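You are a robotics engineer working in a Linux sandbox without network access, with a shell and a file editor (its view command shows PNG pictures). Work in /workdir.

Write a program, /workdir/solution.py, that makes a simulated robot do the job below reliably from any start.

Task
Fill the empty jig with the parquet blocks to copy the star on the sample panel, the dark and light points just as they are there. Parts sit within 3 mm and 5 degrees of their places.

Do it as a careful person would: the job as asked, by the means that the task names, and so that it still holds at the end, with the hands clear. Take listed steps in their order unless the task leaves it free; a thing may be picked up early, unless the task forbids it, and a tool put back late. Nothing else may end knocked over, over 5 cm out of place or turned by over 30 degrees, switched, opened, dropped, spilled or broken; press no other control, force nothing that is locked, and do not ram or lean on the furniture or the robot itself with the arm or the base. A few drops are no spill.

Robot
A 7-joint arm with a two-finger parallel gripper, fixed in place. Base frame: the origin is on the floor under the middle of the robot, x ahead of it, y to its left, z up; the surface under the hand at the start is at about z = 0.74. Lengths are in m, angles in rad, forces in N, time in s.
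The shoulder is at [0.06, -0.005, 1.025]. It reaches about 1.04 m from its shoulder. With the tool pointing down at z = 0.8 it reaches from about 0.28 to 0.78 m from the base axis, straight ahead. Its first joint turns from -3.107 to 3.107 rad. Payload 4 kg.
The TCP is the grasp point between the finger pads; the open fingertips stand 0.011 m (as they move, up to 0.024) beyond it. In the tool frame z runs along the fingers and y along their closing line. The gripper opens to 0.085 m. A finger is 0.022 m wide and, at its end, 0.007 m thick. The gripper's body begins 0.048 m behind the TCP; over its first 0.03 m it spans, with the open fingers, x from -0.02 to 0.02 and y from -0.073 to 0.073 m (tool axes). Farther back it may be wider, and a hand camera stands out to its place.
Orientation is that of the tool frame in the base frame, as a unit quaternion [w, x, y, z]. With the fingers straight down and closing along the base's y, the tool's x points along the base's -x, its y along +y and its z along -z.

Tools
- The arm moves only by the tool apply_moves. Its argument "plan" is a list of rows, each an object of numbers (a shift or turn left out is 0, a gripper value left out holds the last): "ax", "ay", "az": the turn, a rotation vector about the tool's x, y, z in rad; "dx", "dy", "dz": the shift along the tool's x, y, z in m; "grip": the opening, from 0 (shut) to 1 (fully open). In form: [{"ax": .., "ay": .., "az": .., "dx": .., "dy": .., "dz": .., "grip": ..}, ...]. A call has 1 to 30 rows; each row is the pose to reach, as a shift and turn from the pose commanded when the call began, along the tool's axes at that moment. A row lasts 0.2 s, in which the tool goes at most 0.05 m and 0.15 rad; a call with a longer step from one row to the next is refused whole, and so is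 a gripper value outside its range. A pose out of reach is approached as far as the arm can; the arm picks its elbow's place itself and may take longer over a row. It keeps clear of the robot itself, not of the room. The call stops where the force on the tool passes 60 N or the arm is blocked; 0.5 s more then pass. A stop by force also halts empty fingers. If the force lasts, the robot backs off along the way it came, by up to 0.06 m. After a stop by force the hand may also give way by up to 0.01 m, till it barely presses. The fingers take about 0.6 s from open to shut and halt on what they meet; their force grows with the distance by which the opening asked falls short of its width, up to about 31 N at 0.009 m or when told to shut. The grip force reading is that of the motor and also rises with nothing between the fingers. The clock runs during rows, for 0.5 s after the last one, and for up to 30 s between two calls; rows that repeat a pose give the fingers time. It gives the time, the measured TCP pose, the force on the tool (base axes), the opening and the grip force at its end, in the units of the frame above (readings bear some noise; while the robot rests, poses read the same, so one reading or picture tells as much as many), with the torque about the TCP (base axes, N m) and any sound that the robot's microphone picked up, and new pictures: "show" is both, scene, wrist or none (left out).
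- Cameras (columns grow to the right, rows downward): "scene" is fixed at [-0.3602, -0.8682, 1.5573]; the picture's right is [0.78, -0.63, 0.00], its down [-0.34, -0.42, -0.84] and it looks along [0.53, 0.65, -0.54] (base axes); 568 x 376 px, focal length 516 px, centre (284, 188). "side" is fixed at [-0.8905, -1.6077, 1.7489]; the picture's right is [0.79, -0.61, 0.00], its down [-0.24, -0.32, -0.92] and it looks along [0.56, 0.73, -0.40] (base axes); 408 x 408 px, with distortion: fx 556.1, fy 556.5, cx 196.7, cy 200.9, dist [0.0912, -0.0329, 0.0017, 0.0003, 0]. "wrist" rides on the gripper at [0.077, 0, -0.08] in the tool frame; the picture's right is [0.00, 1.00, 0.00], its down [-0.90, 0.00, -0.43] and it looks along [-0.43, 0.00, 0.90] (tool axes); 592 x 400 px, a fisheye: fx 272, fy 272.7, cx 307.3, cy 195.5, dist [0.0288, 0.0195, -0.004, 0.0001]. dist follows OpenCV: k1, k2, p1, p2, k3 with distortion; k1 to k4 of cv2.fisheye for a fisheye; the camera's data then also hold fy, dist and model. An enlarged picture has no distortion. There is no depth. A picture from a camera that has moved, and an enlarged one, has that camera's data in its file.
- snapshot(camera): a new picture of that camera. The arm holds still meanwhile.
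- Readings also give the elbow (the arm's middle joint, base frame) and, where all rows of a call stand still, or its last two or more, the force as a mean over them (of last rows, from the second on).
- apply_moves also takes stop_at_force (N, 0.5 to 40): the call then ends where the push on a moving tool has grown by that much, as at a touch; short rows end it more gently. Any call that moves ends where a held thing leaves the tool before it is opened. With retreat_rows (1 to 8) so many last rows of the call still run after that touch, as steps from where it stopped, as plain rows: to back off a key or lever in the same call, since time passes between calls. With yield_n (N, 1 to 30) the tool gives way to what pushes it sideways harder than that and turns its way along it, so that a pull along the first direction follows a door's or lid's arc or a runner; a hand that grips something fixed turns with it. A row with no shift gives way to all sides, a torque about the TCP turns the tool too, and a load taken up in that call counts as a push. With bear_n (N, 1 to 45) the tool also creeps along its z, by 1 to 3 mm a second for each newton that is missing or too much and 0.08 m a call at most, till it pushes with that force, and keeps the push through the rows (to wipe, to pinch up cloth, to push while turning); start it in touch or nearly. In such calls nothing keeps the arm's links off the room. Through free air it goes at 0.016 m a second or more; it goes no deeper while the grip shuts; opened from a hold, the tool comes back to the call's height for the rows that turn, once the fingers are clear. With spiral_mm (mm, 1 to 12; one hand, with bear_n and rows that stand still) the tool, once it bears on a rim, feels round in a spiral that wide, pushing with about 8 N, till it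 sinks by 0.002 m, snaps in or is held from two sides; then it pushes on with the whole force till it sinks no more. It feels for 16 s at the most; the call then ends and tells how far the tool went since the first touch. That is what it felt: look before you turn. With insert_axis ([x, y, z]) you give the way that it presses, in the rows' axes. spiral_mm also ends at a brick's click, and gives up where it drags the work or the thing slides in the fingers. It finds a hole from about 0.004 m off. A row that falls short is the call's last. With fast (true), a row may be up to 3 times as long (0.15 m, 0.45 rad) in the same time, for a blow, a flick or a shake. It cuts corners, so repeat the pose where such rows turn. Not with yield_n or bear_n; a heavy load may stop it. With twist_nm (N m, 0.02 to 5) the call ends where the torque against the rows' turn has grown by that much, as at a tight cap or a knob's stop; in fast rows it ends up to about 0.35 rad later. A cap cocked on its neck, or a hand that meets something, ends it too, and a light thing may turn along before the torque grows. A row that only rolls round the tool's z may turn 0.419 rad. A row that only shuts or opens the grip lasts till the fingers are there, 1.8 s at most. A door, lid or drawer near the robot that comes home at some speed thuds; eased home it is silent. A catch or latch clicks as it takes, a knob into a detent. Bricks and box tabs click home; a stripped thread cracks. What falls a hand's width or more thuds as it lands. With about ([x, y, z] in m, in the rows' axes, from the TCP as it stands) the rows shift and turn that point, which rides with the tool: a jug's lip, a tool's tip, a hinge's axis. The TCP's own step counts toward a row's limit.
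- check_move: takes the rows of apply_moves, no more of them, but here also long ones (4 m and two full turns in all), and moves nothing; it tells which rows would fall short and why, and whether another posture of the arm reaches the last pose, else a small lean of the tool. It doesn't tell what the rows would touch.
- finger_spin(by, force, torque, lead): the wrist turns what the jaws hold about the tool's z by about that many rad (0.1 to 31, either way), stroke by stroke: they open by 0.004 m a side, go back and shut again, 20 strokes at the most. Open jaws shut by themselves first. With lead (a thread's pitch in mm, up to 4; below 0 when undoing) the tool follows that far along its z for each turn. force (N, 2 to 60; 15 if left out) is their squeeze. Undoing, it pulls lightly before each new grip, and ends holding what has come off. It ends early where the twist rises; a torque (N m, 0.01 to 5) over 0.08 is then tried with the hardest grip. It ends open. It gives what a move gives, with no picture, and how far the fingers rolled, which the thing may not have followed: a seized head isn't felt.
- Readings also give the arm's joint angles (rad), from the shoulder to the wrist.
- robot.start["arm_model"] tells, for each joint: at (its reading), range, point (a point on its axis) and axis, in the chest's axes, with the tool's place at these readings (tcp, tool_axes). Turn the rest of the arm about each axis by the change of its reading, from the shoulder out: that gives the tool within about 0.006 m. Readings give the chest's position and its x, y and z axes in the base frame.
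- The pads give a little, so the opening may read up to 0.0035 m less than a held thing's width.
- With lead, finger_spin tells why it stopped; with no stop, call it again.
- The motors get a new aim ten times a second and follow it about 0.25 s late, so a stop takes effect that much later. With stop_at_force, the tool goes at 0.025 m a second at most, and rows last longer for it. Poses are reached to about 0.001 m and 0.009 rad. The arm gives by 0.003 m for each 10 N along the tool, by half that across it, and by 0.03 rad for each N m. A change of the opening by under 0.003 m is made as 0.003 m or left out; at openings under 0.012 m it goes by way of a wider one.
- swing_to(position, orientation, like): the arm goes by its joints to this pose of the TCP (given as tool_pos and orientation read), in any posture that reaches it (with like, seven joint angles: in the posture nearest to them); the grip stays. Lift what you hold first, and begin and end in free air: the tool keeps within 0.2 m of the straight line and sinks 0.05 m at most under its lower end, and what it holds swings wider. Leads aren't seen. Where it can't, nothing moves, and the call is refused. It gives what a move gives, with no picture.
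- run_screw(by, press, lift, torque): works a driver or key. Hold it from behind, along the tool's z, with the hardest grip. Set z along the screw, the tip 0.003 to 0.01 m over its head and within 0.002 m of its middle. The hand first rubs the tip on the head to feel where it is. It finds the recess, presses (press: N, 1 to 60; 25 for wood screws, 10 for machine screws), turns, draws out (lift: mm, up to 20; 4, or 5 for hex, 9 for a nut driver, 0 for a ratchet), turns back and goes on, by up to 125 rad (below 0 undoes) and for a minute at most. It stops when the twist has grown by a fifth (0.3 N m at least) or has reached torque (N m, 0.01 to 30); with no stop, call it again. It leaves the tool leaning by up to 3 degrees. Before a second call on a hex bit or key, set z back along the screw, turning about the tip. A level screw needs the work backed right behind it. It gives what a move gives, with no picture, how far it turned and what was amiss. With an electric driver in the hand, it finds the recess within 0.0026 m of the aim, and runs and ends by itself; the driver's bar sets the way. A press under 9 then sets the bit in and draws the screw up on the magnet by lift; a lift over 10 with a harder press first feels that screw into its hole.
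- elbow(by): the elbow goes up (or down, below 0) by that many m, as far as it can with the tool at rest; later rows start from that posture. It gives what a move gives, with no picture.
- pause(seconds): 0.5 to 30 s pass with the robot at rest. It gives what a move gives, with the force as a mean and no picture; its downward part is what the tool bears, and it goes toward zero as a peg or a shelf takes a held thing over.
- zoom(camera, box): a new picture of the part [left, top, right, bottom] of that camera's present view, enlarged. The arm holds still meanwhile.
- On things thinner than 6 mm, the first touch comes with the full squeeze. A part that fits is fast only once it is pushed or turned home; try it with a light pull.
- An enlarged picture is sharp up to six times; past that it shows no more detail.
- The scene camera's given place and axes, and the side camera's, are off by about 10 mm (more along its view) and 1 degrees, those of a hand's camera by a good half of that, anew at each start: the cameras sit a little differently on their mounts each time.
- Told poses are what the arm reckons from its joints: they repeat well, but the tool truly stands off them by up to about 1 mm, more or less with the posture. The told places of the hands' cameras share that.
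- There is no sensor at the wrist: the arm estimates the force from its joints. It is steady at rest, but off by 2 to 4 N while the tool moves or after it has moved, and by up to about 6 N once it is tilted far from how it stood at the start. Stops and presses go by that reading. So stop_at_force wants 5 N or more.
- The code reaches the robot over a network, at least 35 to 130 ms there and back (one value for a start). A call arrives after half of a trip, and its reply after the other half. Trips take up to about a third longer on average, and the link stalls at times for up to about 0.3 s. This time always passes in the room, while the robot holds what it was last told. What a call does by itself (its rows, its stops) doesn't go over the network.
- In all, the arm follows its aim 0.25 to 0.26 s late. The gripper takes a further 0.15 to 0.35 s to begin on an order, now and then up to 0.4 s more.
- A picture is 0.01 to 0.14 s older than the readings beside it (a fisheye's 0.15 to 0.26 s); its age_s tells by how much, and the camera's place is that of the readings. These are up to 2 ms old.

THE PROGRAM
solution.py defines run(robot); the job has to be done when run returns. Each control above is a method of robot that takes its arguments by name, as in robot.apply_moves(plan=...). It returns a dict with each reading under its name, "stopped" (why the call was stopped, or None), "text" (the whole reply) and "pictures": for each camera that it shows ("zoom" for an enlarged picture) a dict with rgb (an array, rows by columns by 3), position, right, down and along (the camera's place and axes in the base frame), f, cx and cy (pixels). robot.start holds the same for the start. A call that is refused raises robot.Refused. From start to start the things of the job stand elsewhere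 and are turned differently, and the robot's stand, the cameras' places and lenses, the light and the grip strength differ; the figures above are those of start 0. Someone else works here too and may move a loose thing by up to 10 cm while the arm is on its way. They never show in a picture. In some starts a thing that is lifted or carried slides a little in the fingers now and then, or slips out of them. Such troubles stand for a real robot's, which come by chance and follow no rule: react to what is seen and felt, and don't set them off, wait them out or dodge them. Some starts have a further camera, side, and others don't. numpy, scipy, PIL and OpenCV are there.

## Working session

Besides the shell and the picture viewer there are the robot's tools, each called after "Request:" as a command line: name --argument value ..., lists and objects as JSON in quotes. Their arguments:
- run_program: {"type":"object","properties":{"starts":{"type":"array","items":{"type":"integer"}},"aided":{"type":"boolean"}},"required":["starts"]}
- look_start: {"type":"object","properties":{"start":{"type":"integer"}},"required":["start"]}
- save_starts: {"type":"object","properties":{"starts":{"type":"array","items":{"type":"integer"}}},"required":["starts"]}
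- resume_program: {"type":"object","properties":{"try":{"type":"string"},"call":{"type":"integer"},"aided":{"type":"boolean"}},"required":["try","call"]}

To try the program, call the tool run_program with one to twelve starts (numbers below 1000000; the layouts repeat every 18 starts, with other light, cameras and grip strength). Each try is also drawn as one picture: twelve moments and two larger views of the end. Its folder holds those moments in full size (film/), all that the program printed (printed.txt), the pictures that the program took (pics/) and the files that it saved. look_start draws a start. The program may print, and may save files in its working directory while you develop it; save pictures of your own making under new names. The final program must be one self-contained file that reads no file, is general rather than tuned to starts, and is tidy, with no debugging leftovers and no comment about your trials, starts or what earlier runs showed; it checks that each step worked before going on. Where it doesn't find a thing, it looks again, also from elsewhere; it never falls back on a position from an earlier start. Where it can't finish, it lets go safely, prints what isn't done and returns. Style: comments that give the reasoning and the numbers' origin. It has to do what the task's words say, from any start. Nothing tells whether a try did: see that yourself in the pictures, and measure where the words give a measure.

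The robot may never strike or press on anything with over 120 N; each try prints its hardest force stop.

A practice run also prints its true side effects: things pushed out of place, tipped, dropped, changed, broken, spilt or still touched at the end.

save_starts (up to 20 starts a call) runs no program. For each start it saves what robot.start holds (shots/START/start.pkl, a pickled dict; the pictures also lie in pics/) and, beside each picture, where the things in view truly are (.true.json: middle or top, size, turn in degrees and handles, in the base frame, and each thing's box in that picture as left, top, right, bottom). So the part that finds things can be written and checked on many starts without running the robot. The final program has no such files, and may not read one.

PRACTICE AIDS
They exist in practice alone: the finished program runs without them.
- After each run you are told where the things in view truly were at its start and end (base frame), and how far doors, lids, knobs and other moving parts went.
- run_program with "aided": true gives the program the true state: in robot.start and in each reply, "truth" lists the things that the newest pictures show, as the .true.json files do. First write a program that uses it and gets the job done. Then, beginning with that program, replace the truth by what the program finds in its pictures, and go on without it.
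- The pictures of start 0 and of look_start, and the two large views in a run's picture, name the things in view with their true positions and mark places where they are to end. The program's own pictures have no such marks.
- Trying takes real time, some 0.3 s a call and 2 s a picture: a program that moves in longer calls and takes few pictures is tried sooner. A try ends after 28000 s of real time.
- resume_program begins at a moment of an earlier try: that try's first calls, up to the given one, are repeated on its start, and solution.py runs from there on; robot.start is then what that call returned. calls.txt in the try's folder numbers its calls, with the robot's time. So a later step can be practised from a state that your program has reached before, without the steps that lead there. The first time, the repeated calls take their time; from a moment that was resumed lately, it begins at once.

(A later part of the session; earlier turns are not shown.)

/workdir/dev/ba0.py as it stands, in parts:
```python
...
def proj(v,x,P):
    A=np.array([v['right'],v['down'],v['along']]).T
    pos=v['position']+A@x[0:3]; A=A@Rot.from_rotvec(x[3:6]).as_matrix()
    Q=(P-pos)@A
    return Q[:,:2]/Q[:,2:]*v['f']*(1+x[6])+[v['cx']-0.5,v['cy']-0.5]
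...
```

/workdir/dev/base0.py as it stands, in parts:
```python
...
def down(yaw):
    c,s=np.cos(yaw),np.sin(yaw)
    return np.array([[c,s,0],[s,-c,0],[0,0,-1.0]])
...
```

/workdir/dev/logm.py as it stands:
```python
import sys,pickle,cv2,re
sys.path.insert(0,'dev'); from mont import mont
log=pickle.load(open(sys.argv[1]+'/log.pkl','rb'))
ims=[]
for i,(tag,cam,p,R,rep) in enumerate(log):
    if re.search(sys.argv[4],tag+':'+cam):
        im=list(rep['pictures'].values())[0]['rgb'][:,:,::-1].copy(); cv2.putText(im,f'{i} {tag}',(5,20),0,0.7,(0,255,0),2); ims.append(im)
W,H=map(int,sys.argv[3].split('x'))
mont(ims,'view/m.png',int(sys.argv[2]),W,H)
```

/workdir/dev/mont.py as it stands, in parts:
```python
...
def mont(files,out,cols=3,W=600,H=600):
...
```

View /workdir/view/m.png

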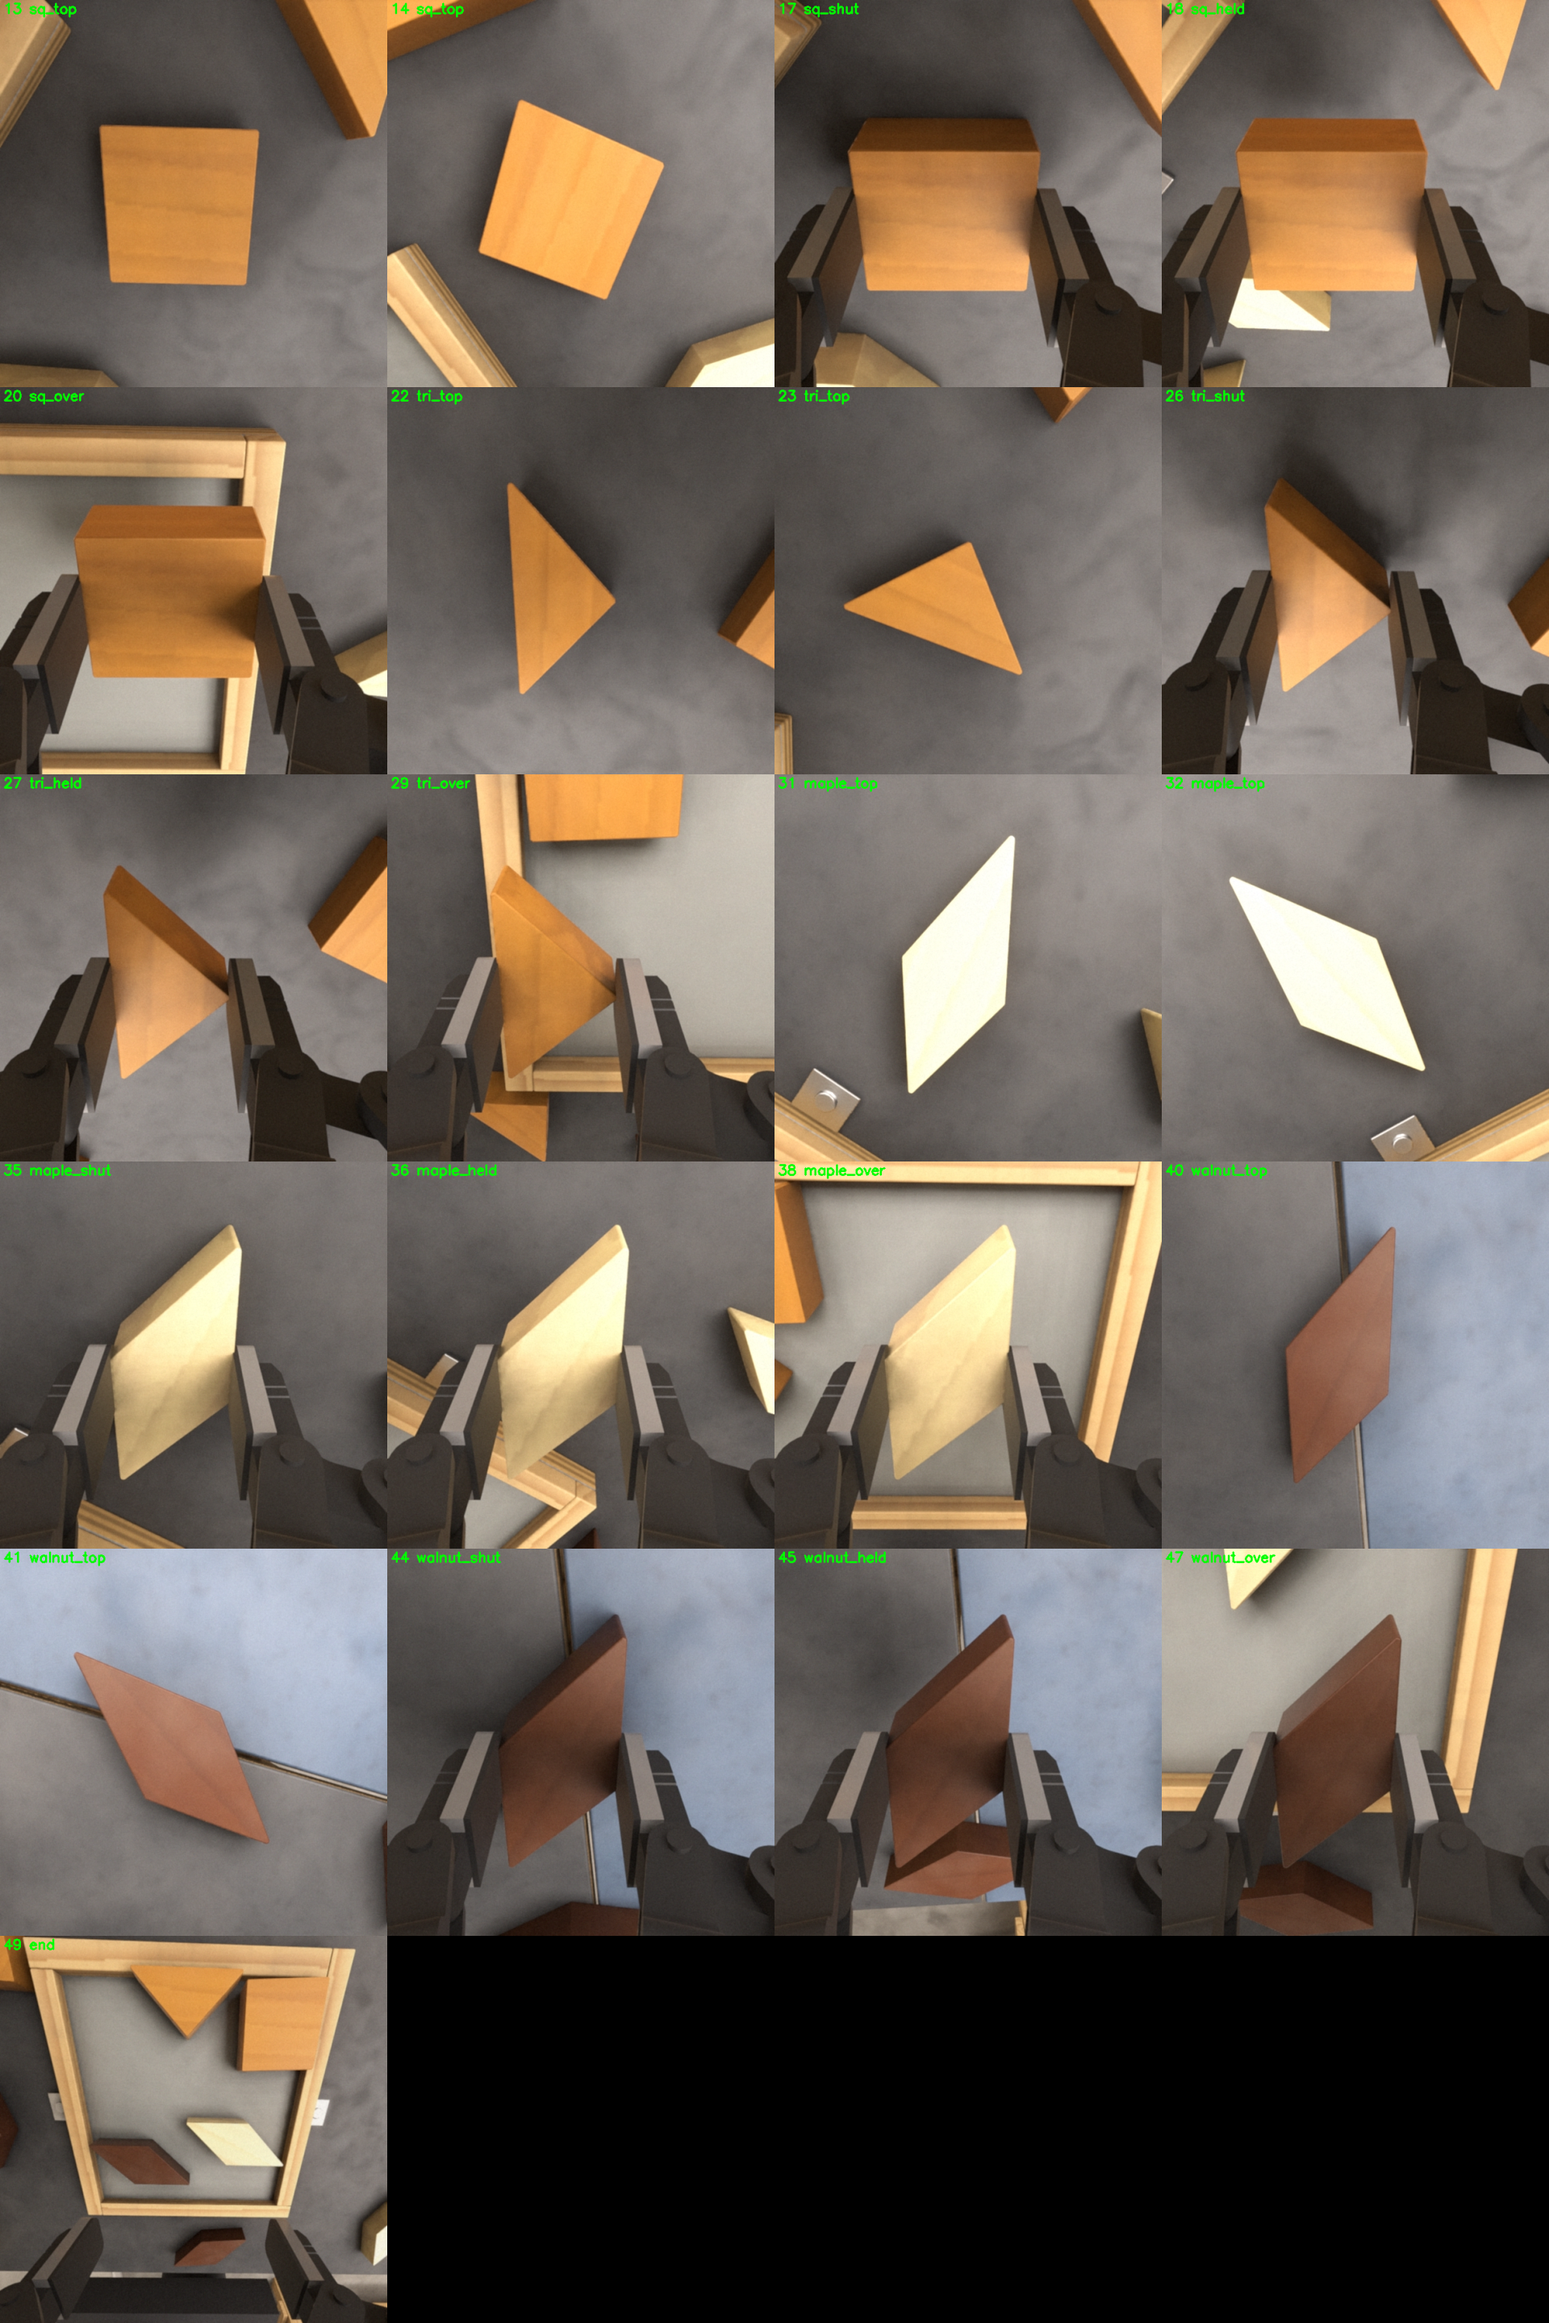

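```bash
cd /workdir; mkdir -p src; cat > src/10_geometry.py <<'E'
# ---------------------------------------------------------------- geometry

UP = np.array([0.0, 0.0, 1.0])


def turn(vector):
    """Rotation matrix of a rotation vector."""
    return Rotation.from_rotvec(vector).as_matrix()


def turn_vector(matrix):
    return Rotation.from_matrix(matrix).as_rotvec()


def wrap(angle, period=2 * np.pi):
    return (angle + period / 2) % period - period / 2


def heading(angle):
    return np.array([np.cos(angle), np.sin(angle), 0.0])


class Pose:
    """A place p and axes R (columns). pose @ pose chains, pose(points) maps points."""

    def __init__(self, p=(0, 0, 0), R=None):
        self.p = np.array(p, float)
        self.R = np.eye(3) if R is None else np.array(R, float)

    @staticmethod
    def flat(x, y, z, yaw):
        return Pose((x, y, z), turn(UP * yaw))

    def __matmul__(self, other):
        return Pose(self.p + self.R @ other.p, self.R @ other.R)

    def __call__(self, points):
        return np.asarray(points) @ self.R.T + self.p

    def inverse(self):
        return Pose(-self.R.T @ self.p, self.R.T)

    def shifted(self, by):
        return Pose(self.p + by, self.R)

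    def at_height(self, z):
        return Pose((self.p[0], self.p[1], z), self.R)

    def nudged(self, step):
        """Shifted and turned by six numbers along and about its own axes."""
        return self @ Pose(step[:3], turn(step[3:]))

    def step_to(self, other):
        """The six numbers that nudge this pose into the other."""
        relative = self.inverse() @ other
        return np.r_[relative.p, turn_vector(relative.R)]

    @property
    def yaw(self):
        return np.arctan2(self.R[1, 0], self.R[0, 0])

    @property
    def tilt(self):
        """Angle of the z axis from the vertical, whether it points up or down."""
        return np.arccos(min(1.0, abs(self.R[2, 2])))


def hand_down(p, yaw):
    """Tool pose with the fingers straight down and the camera side towards yaw."""
    return Pose(p, turn(UP * yaw) @ np.diag([1.0, -1.0, -1.0]))


def rectangle(x0, x1, y0, y1):
    return np.array([[x0, y0], [x1, y0], [x1, y1], [x0, y1]], float)


class Prism:
    """A convex outline (anticlockwise) drawn out along z from low to high."""

    def __init__(self, outline, low, high):
        self.outline, self.low, self.high = np.array(outline, float), low, high
        count = len(self.outline)
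        sides = np.roll(self.outline, -1, 0) - self.outline
        outward = np.c_[sides[:, 1], -sides[:, 0]] / np.linalg.norm(sides, axis=1)[:, None]
        # Faces: the sides, then the top, then the underside.
        self.normals = np.vstack([np.c_[outward, np.zeros(count)], UP, -UP])
        self.offsets = np.r_[(outward * self.outline).sum(1), high, -low]
        self.top = np.c_[self.outline, np.full(count, high)]
        self.foot = np.c_[self.outline, np.full(count, low)]
        self.corners = np.vstack([self.top, self.foot])

    def distance(self, points):
        """How far points lie outside (never overstated; below 0 inside)."""
        gaps = points @ self.normals.T - self.offsets
        side, end = gaps[..., :-2].max(-1), gaps[..., -2:].max(-1)
        return np.hypot(np.maximum(side, 0), np.maximum(end, 0)) + np.minimum(np.maximum(side, end), 0)

    def hides(self, eye, points, margin=0.0):
        """Which points cannot be seen from the eye, were the prism larger by the margin."""
        room = self.offsets + margin - self.normals @ eye
        rate = (points - eye) @ self.normals.T
        rate = np.where(np.abs(rate) < 1e-12, 1e-12, rate)
        share = room / rate
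        enter = np.where(rate < 0, share, 0).max(-1)
        leave = np.where(rate > 0, share, 1).min(-1)
        return enter < np.minimum(leave, 1)

    def edges_seen(self, eye, tops_only=False):
        """The edges on view from the eye, as pairs of end points."""
        count = len(self.outline)
        facing = self.normals @ eye - self.offsets
        edges = []
        for i in range(count):
            j = (i + 1) % count
            if facing[count] > 0 or facing[i] > 0:
                edges.append((self.top[i], self.top[j]))
            # A side seen at a grazing angle puts its two edges too close to tell apart.
            if not tops_only and facing[i] > 0.15 * np.linalg.norm(eye):
                edges.append((self.foot[j], self.foot[i]))
        return edges


def points_along(edges, spacing, trim):
    """Evenly spaced points on edges, with each one's direction and the number of its edge."""
    points, directions, numbers = [], [], []
    for number, (a, b) in enumerate(edges):
        length = np.linalg.norm(b - a)
        steps = np.linspace(trim, length - trim, max(2, int((length - 2 * trim) / spacing) + 1))
        points.append(a + np.outer(steps, (b - a) / length))
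        directions.append(np.tile((b - a) / length, (len(steps), 1)))
        numbers.append(np.full(len(steps), number))
    return np.vstack(points), np.vstack(directions), np.concatenate(numbers)


E
cat > src/30_view.py <<'E'
# ---------------------------------------------------------------- pictures

class View:
    """A picture with its camera. `mount` corrects the camera's told pose."""

    def __init__(self, picture, mount=None, hand=()):
        axes = np.array([picture["right"], picture["down"], picture["along"]], float).T
        self.told = Pose(picture["position"], Rotation.from_matrix(axes).as_matrix())
        self.pose = self.told @ mount if mount else self.told
        self.hand = list(hand)  # (prism, pose) of what rides in front of the lens
        self.rgb = cv2.GaussianBlur(np.asarray(picture["rgb"], np.float32), (0, 0), 0.6)
        self.size = np.array(self.rgb.shape[1::-1])
        self.f = np.array([picture["f"], picture.get("fy", picture["f"])], float)
        # The told centre counts from the picture's corner, arrays from the first pixel's middle.
        self.centre = np.array([picture["cx"], picture["cy"]], float) - 0.5
        self.model = picture.get("model") if picture.get("dist") is not None else None
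        self.dist = picture.get("dist")

    def project(self, points, pose=None):
        """Pixel coordinates of base-frame points; far off the picture if behind the lens."""
        pose = pose or self.pose
        local = (np.asarray(points) - pose.p) @ pose.R
        radius = np.maximum(np.hypot(local[..., 0], local[..., 1]), 1e-9)
        angle = np.arctan2(radius, local[..., 2])
        if self.model == "fisheye":
            square = angle ** 2
            k = self.dist
            reach = angle * (1 + square * (k[0] + square * (k[1] + square * (k[2] + square * k[3]))))
            limit = 1.08  # the lens's image circle ends a little farther out
        else:
            reach, limit = np.tan(np.minimum(angle, 1.4)), 1.4
            if self.model:
                reach, limit = reach * (1 + reach ** 2 * (self.dist[0] + reach ** 2 * self.dist[1])), 0.8
        reach = np.where(angle < limit, reach, 50.0)
        return local[..., :2] * (reach / radius)[..., None] * self.f + self.centre

    def sees(self, points, screens=(), border=2):
        """Which points are in the picture, hidden neither by the hand nor by the screens."""
        pixels = self.project(points)
        seen = ((pixels >= border) & (pixels <= self.size - 1 - border)).all(-1)
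        for prism, pose in self.hand + list(screens):
            into = pose.inverse()
            seen[seen] = ~prism.hides(into(self.pose.p), into(points[seen]))
        return seen

    def sample(self, pixels, image=None):
        """Colours at a rows-by-columns array of pixel coordinates."""
        pixels = pixels.astype(np.float32)
        return cv2.remap(self.rgb if image is None else image, pixels[..., 0], pixels[..., 1],
                         cv2.INTER_LINEAR, borderMode=cv2.BORDER_REPLICATE)

    def colour_at(self, points):
        return np.median(self.sample(self.project(points)[None])[0], axis=0)

    def pixel_size(self, point):
        return np.linalg.norm(point - self.pose.p) / self.f[0]


class EdgeScan:
    """The picture's contrast across the edges of a model, at many points along them."""

    STEP = 0.25  # pixels between samples across an edge

    def __init__(self, view, pose, edges, reach, screens=(), spacing=0.0015, trim=0.003):
        points, directions, numbers = points_along(edges, spacing, trim)
        seen = view.sees(pose(points), screens, border=4)
        self.view, self.share_seen = view, seen.mean()
        self.points, directions, self.numbers = points[seen], directions[seen], numbers[seen]
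        if not len(self.points):
            return
        self.pixels = view.project(pose(self.points))
        along = view.project(pose(self.points + 1e-3 * directions)) - self.pixels
        self.across = np.c_[along[:, 1], -along[:, 0]] / np.linalg.norm(along, axis=1)[:, None]
        half = int((reach / view.pixel_size(pose.p) + 3) / self.STEP)
        self.offsets = np.arange(-half, half + 1) * self.STEP
        colours = view.sample(self.pixels[:, None] + self.offsets[None, :, None] * self.across[:, None])
        # Averaging along each edge subdues grain; the root makes dark wood count like light wood.
        for number in np.unique(self.numbers):
            mine = self.numbers == number
            colours[mine] = gaussian_filter1d(colours[mine], 1.0, axis=0, mode="nearest")
        slope = gaussian_filter1d(colours, 0.6 / self.STEP, axis=1, order=1, mode="nearest") / self.STEP
        self.slope = np.linalg.norm(slope, axis=2)
        self.strength = self.slope / np.sqrt(colours.mean(2) + 10)

    def shifts(self, pose, camera=None):
        """How far, in pixels across the edges, the points move if the model stands at pose."""
        return ((self.view.project(pose(self.points), camera) - self.pixels) * self.across).sum(1)

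    def gradient(self, pose):
        return np.stack([self.shifts(pose.nudged(1e-4 * unit)) - self.shifts(pose) for unit in np.eye(6)], 1) / 1e-4

    def score(self, shifts, blur):
        """Mean edge evidence (0 to 1) for each row of shifts."""
        evidence = self.strength ** 2 / (self.strength ** 2 + 0.5 ** 2)
        evidence = gaussian_filter1d(evidence, blur / self.STEP, axis=1, mode="nearest")
        index = np.rint((shifts - self.offsets[0]) / self.STEP).astype(int).clip(0, len(self.offsets) - 1)
        return evidence[np.arange(len(self.points)), index].mean(-1)

    def peaks(self, shifts, window):
        """For each point the offset of the clearest edge near its shift, and a weight for it."""
        slope = self.slope
        is_peak = np.zeros(slope.shape, bool)
        is_peak[:, 1:-1] = (slope[:, 1:-1] >= slope[:, :-2]) & (slope[:, 1:-1] > slope[:, 2:])
        away = (self.offsets - shifts[:, None]) / window
        merit = is_peak * np.minimum(self.strength, 1.5) * np.exp(-away ** 2) * (np.abs(away) < 1.5)
        rows, best = np.arange(len(slope)), merit.argmax(1).clip(1, len(self.offsets) - 2)
        before, at, after = (slope[rows, best + k] for k in (-1, 0, 1))
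        between = 0.5 * (before - after) / np.minimum(before - 2 * at + after, -1e-6)
        strength = self.strength[rows, best] * (merit[rows, best] > 0)
        return self.offsets[best] + self.STEP * between.clip(-1, 1), np.clip((strength - 0.15) / 0.5, 0, 1)


def fit_edges(view, edges_of, prior, spread, screens=(), spacing=0.0015):
    """Pose of a model whose edges lie best on the picture's edges.

    edges_of(eye) lists the model's edges seen from an eye in its own frame. The pose is
    sought within `spread` (six numbers, along and about the model's own axes; 0 is fixed)
    of the prior. Gives the pose and the share of the model's edges that was found.
    """
    spread = np.array(spread, float)
    edges = edges_of(prior.inverse()(view.pose.p))
    extent = max(np.linalg.norm(end) for edge in edges for end in edge)
    reach = np.linalg.norm(spread[:3]) + extent * np.linalg.norm(spread[3:])
    scan = EdgeScan(view, prior, edges, reach, screens, spacing)
    if len(scan.points) < 12:
        return prior, 0.0

    # Coarse search over all edges at once, so that one wrong edge cannot capture the fit.
    gradient = scan.gradient(prior)
    random = np.random.default_rng(0)
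    best = np.zeros((1, 6))
    for scale in (1.0, 0.4, 0.2, 0.1):
        steps = np.repeat(best, 2400 // len(best), 0)
        steps = (steps + scale * spread * random.uniform(-1, 1, steps.shape)).clip(-spread, spread)
        steps = np.vstack([best, steps])
        blur = max(0.5, 0.15 * scale * np.abs(gradient * spread).sum(1).mean())
        away = ((steps / np.maximum(spread, 1e-9)) ** 2).sum(1)
        merit = scan.score(steps @ gradient.T, blur) * (1 - 0.02 * away)
        best = steps[np.argsort(-merit)[:12]]
    pose = prior.nudged(best[0])

    # Least squares on the edges found. Neighbouring points err together, so each counts
    # as good to a pixel only, against a prior that is good to half the spread.
    free = spread > 0
    stiffness = (2 / spread[free]) ** 2
    for window in (2.5, 1.5):
        scan = EdgeScan(view, pose, edges_of(pose.inverse()(view.pose.p)), 3 * view.pixel_size(pose.p),
                        screens, spacing)
        if len(scan.points) < 12:
            return prior, 0.0
        found, trust = scan.peaks(np.zeros(len(scan.points)), window)
        gradient = scan.gradient(pose)[:, free]
        for _ in range(5):
            miss = found - scan.shifts(pose)
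            weight = trust / (1 + (miss / (0.4 * window)) ** 2)
            step = np.zeros(6)
            step[free] = np.linalg.solve(gradient.T @ (gradient * weight[:, None]) + np.diag(stiffness),
                                         gradient.T @ (weight * miss) - stiffness * prior.step_to(pose)[free])
            pose = pose.nudged(step)
    return pose, float(np.mean((trust > 0.1) & (np.abs(found - scan.shifts(pose)) < 1.0)))


E
cat > src/00_head.py <<'E'
import cv2
import numpy as np
from scipy.ndimage import gaussian_filter1d
from scipy.optimize import least_squares
from scipy.spatial.transform import Rotation

E
cat > dev/dims.py <<'E'
import pickle,sys
for f in ['00_head','10_geometry','30_view']: exec(open(f'src/{f}.py').read())
log=pickle.load(open('runs/005_start0/log.pkl','rb'))
mount=Pose([0.00474,0.00081,0.00384],turn(np.array([-5.91,13.16,-10.26])*1e-3))
mount=Pose([0.00474,0.00081+0.00043,0.00384-0.0009],mount.R)   # frame top at .762
def shape(n,w):
    if n=='sq': return rectangle(-w/2,w/2,-w/2,w/2)
    if n=='tri': return np.array([[-w/2,-w],[w/2,0],[-w/2,w]])
    s=w/2/np.cos(np.pi/8); l=w/2/np.sin(np.pi/8); return np.array([[s,0],[0,l],[-s,0],[0,-l]])
B={'sq':([0.549,-0.157],41,.051),'tri':([0.632,-0.158],169,.0355),'maple':([0.449,-0.183],-165,.036),'walnut':([0.413,-0.415],-118,.036)}
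for tag,cam,p,R,rep in log:
    if not (tag.endswith('_top') or tag.endswith('_down')): continue
    n=tag.split('_')[0]; xy,yaw,w=B[n]
    v=View(rep['pictures']['zoom'],mount)
    out=[]
    for w2 in (w-.0005,w,w+.0005):
        pr=Prism(shape(n,w2),-.022,0)
        pose,q=fit_edges(v,pr.edges_seen,Pose.flat(*xy,0.762,np.radians(yaw)),[.004,.004,.004,0,0,.08])
        out.append(f'{w2*1000:.1f}: {np.round(pose.p*1000,2)} {np.degrees(pose.yaw):.2f} q{q:.2f}')
    print(tag,*out)
E
python3 dev/dims.py; python3 dev/logm.py runs/005_start0 3 500x500 'easel:zoom'
```

```text
sq_top 50.5: [ 549.53 -157.88  764.4 ] 40.51 q1.00 51.0: [ 549.4  -157.95  763.01] 40.51 q1.00 51.5: [ 549.26 -158.03  761.6 ] 40.51 q1.00
sq_top 50.5: [ 549.42 -158.28  764.87] 40.24 q1.00 51.0: [ 549.32 -158.18  763.46] 40.24 q1.00 51.5: [ 549.23 -158.08  762.03] 40.24 q1.00
sq_down 50.5: [ 549.59 -157.23  762.83] 40.55 q1.00 51.0: [ 549.06 -157.66  761.98] 40.55 q1.00 51.5: [ 548.53 -158.08  761.13] 40.55 q0.99
tri_top 35.0: [ 627.68 -157.04  762.32] 167.75 q0.14 35.5: [ 628.23 -157.02  764.25] 170.14 q0.16 36.0: [ 629.16 -158.59  763.15] 169.22 q0.09
tri_top 35.0: [ 628.64 -158.53  764.59] 168.11 q0.13 35.5: [ 629.03 -158.4   764.57] 167.46 q0.12 36.0: [ 627.89 -157.4   762.01] 167.22 q0.18
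tri_down 35.0: [ 631.16 -159.74  762.76] 173.84 q0.18 35.5: [ 632.03 -154.15  760.24] 172.77 q0.13 36.0: [ 630.76 -156.09  762.15] 172.70 q0.18
maple_top 35.5: [ 448.67 -184.57  765.36] -165.34 q1.00 36.0: [ 448.6  -184.4   763.35] -165.34 q1.00 36.5: [ 448.53 -184.23  761.35] -165.34 q1.00
maple_top 35.5: [ 448.48 -183.45  765.26] -165.71 q1.00 36.0: [ 448.64 -183.33  763.27] -165.71 q1.00 36.5: [ 448.8  -183.2   761.28] -165.71 q1.00
maple_down 35.5: [ 449.52 -184.41  763.62] -165.56 q1.00 36.0: [ 448.96 -183.59  762.36] -165.55 q1.00 36.5: [ 448.43 -182.79  761.12] -165.53 q1.00
walnut_top 35.5: [ 413.68 -415.4   763.62] -117.91 q0.99 36.0: [ 413.48 -415.31  761.6 ] -117.91 q0.99 36.5: [ 413.29 -415.22  759.54] -117.92 q0.98
walnut_top 35.5: [ 411.81 -415.4   763.99] -118.21 q0.99 36.0: [ 411.82 -415.22  762.  ] -118.20 q0.99 36.5: [ 411.85 -415.04  760.02] -118.19 q0.94
walnut_down 35.5: [ 413.12 -415.25  762.14] -117.88 q1.00 36.0: [ 412.15 -415.1   760.9 ] -117.87 q1.00 36.5: [ 411.15 -414.94  759.61] -117.86 q0.97
```

View /workdir/view/m.png

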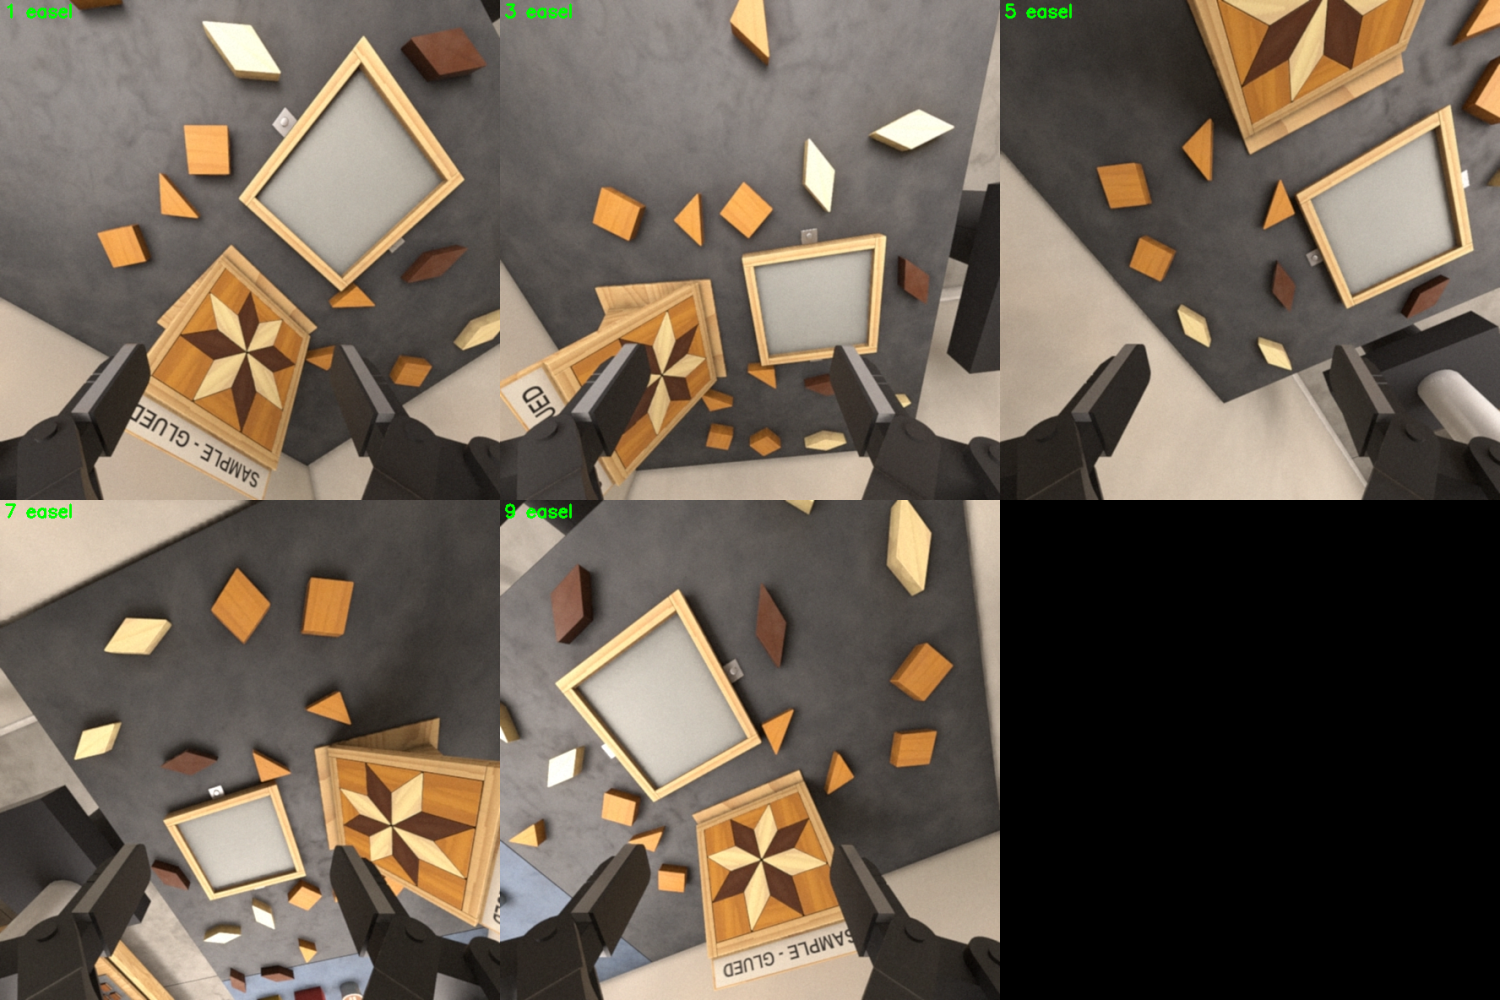

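```bash
cd /workdir; cat > dev/easel0.py <<'E'
import pickle,sys
for f in ['00_head','10_geometry','30_view']: exec(open(f'src/{f}.py').read())
sys.path.insert(0,'dev'); from mont import mont
log=pickle.load(open('runs/005_start0/log.pkl','rb'))
mount=Pose([0.00474,0.00124,0.00294],turn(np.array([-5.91,13.16,-10.26])*1e-3))
V={i:View(log[i][4]['pictures']['zoom'],mount) for i in (1,3,5,7,9)}
def tri(obs):
    f=lambda P:np.concatenate([V[i].project(P)-np.array(u)*592/500 for i,u in obs.items()])
    s=least_squares(f,[0.7,0.05,0.8]); return s.x,np.abs(s.fun).max()
c,e=tri({1:(247,352),7:(392,325),9:(262,360),3:(161,374)}); print(c,e)
def star(a):
    E=[]
    for k in range(8):
        p=a*heading(k*np.pi/4); q=a*heading((k+1)*np.pi/4); E+=[(np.zeros(3),p),(p,p+q),(q,p+q)]
    return E
best=None
for a in (0.051,0.052,0.053):
  for i in (1,7,9):
    v=V[i]; res=[]
    for yaw in (-8,0,8):
      for inc in (45,55,65):
        pr=Pose(c,turn(UP*np.radians(yaw))@turn([0,-np.radians(inc),0]))
        res.append(fit_edges(v,lambda eye:star(a),pr,[.004,.004,.004,.08,.08,.08]))
    pose,q=max(res,key=lambda r:r[1])
    pose,q=fit_edges(v,lambda eye:star(a),pose,[.004,.004,.006,.08,.08,.08])
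    print(a,i,np.round(pose.p*1000,1),np.degrees(pose.tilt).round(1),np.degrees(pose.yaw).round(1),round(q,2))
    if a==0.052 and i==1: best=pose
E=Pose.flat(*best.p[:2],0,best.yaw)
for n,o in dict(base_fr={1:(231,246),3:(210,280),9:(194,317)},base_fl={1:(316,327),5:(250,153),9:(299,271),7:(315,248)},base_br={1:(158,322),3:(96,288)},lab_r={1:(128,411),9:(215,487)}).items():
    P,e=tri(o); print(n,np.round(E.inverse()(P),3),round(e,1))
ims=[]
l2=pickle.load(open('runs/003_start0/log.pkl','rb'))
for v in [V[3],V[7],V[9]]:
    im=v.rgb[:,:,::-1].astype(np.uint8).copy()
    for pr,po in [(Prism(rectangle(-.1045,.1045,-.1045,.1045),-.03,0),best),(Prism(rectangle(.1045,.14,-.1045,.1045),-.02,-.015),best),(Prism(rectangle(-.075,.095,-.11,.11),.74,.749),E)]:
        u=v.project(po(pr.corners)).round().astype(int)
        cv2.polylines(im,[u[:4],u[4:]],True,(255,0,0),1)
    ims.append(im)
mont(ims,'view/m.png',3,592,592)
E
python3 dev/easel0.py
```

```text
[0.70508764 0.03606582 0.84344957] 1.4073375643654913
0.051 1 [700.9  33.5 849.6] 60.4 -5.1 1.0
0.051 7 [701.8  39.4 849. ] 60.0 -5.0 1.0
0.051 9 [700.1  37.7 849.2] 59.9 -4.4 1.0
0.052 1 [704.   35.9 844.6] 60.4 -5.1 1.0
0.052 7 [704.1  35.  843.7] 60.0 -5.0 1.0
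0.052 9 [704.2  35.7 843.8] 59.9 -4.4 1.0
0.053 1 [707.1  38.4 839.6] 60.4 -5.1 1.0
0.053 7 [706.4  30.7 838.4] 60.0 -5.0 1.0
0.053 9 [708.3  33.7 838.4] 59.9 -4.4 1.0
base_fr [-0.067 -0.103  0.746] 2.0
base_fl [-0.069  0.103  0.745] 0.8
base_br [ 0.128 -0.099  0.735] 0.5
lab_r [ 0.052 -0.09   0.964] 6.5
```

View /workdir/view/m.png

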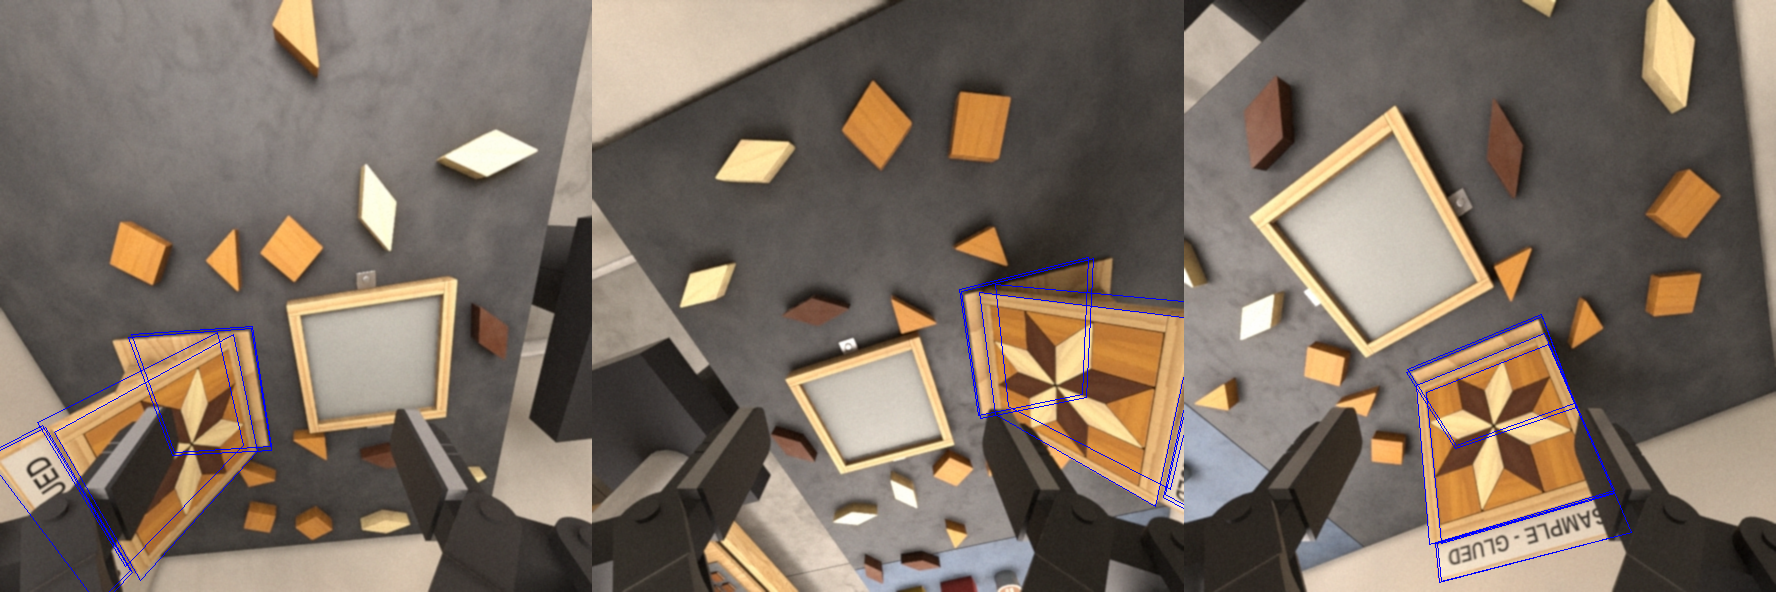

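```bash
cd /workdir; cat > dev/hand0.py <<'E'
import pickle,sys
for f in ['00_head','10_geometry','30_view']: exec(open(f'src/{f}.py').read())
sys.path.insert(0,'dev'); from mont import mont
log=pickle.load(open('runs/003_start0/log.pkl','rb'))
Z=[e for e in log if e[1]=='zoom' and e[4]['pictures']['zoom']['position'][1]<-0.5]
def tipz(w): return 0.0105+np.sqrt(0.0575**2-(w/2-0.0055)**2)-0.044
def spheres(w):
    S=[]
    for s in (-1,1):
        for x in (-0.0075,0,0.0075): S.append((x,s*(w/2+0.0035),tipz(w)-0.0035,0.0035))
        for dz in (0.012,0.022,0.032):
            for x in (-0.004,0.004): S.append((x,s*(w/2+0.007),tipz(w)-dz,0.008))
        S.append((0,s*(w/2+0.014),tipz(w)-0.048,0.02))
        S.append((0,s*(w/4+0.034),tipz(w)-0.07,0.022))
        S.append((0,s*(w/4+0.034),tipz(w)-0.09,0.022))
    S+=[(0,0,-0.085,0.04),(0,0,-0.12,0.046),(0,0,-0.16,0.046),(0,0,-0.21,0.046),(0,0,-0.26,0.05),(0,0,-0.31,0.06)]
    S+=[(0.084,0,-0.095,0.027),(-0.048,0,-0.095,0.028),(-0.048,0,-0.125,0.028)]
    S+=[(0.062,y,-0.152,0.026) for y in (-0.025,0,0.025)]
    return np.array(S)
ims=[]
tips={1:((765,523-0),(899,570)),4:None}
for k in (1,5):
    tag,cam,p,R,rep=Z[k]; v=View(rep['pictures']['zoom']); T=Pose(p,R); S=spheres(0.085)
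    u=v.project(T(S[:,:3])); t=v.project(T(np.array([[0,.046,.0105],[0,-.046,.0105]])))
    off=np.array({1:((775-592+899-592)/2,(523+570)/2),5:((1346-1184+1432-1184)/2,(1567+1608)/2-1184)}[k])-t.mean(0)
    im=v.rgb[:,:,::-1].astype(np.uint8).copy()
    for s,uu in zip(S,u): cv2.circle(im,tuple((uu+off).round().astype(int)),int(s[3]/v.pixel_size(p)),(0,200,0),1)
    ims.append(im)
mont(ims,'view/m.png',2,592,592)
E
python3 dev/hand0.py
```

```text
(no output)
```

View /workdir/view/m.png

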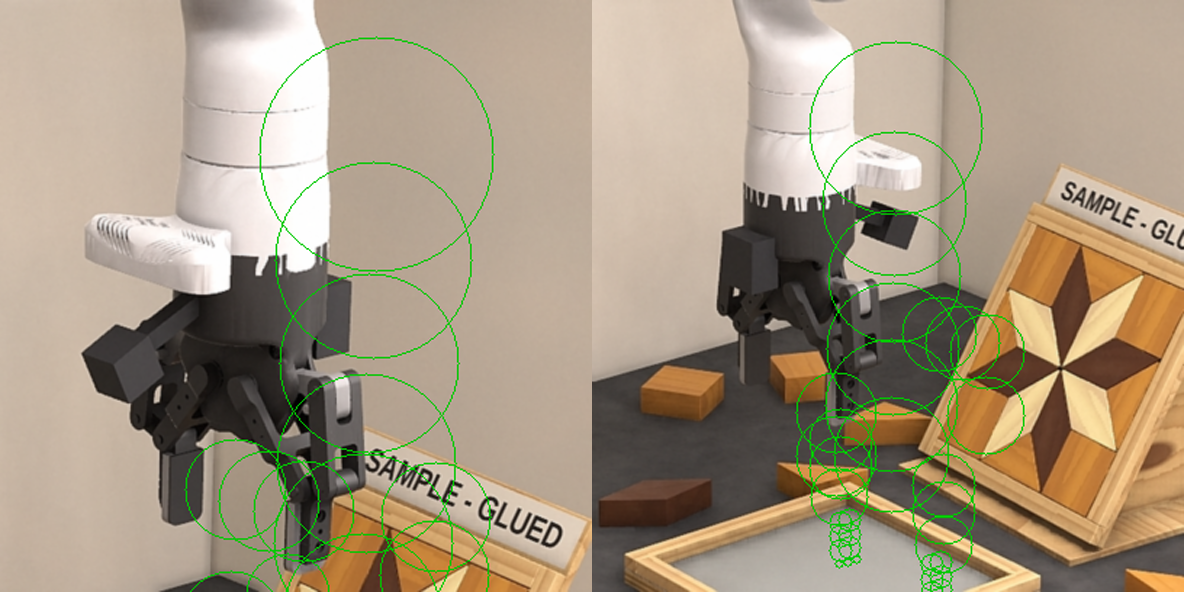

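```bash
cd /workdir; sed -i 's/\[k\])-t.mean(0)/[k])*408\/592-t.mean(0)/' dev/hand0.py; python3 dev/hand0.py
```

```text
(no output)
```

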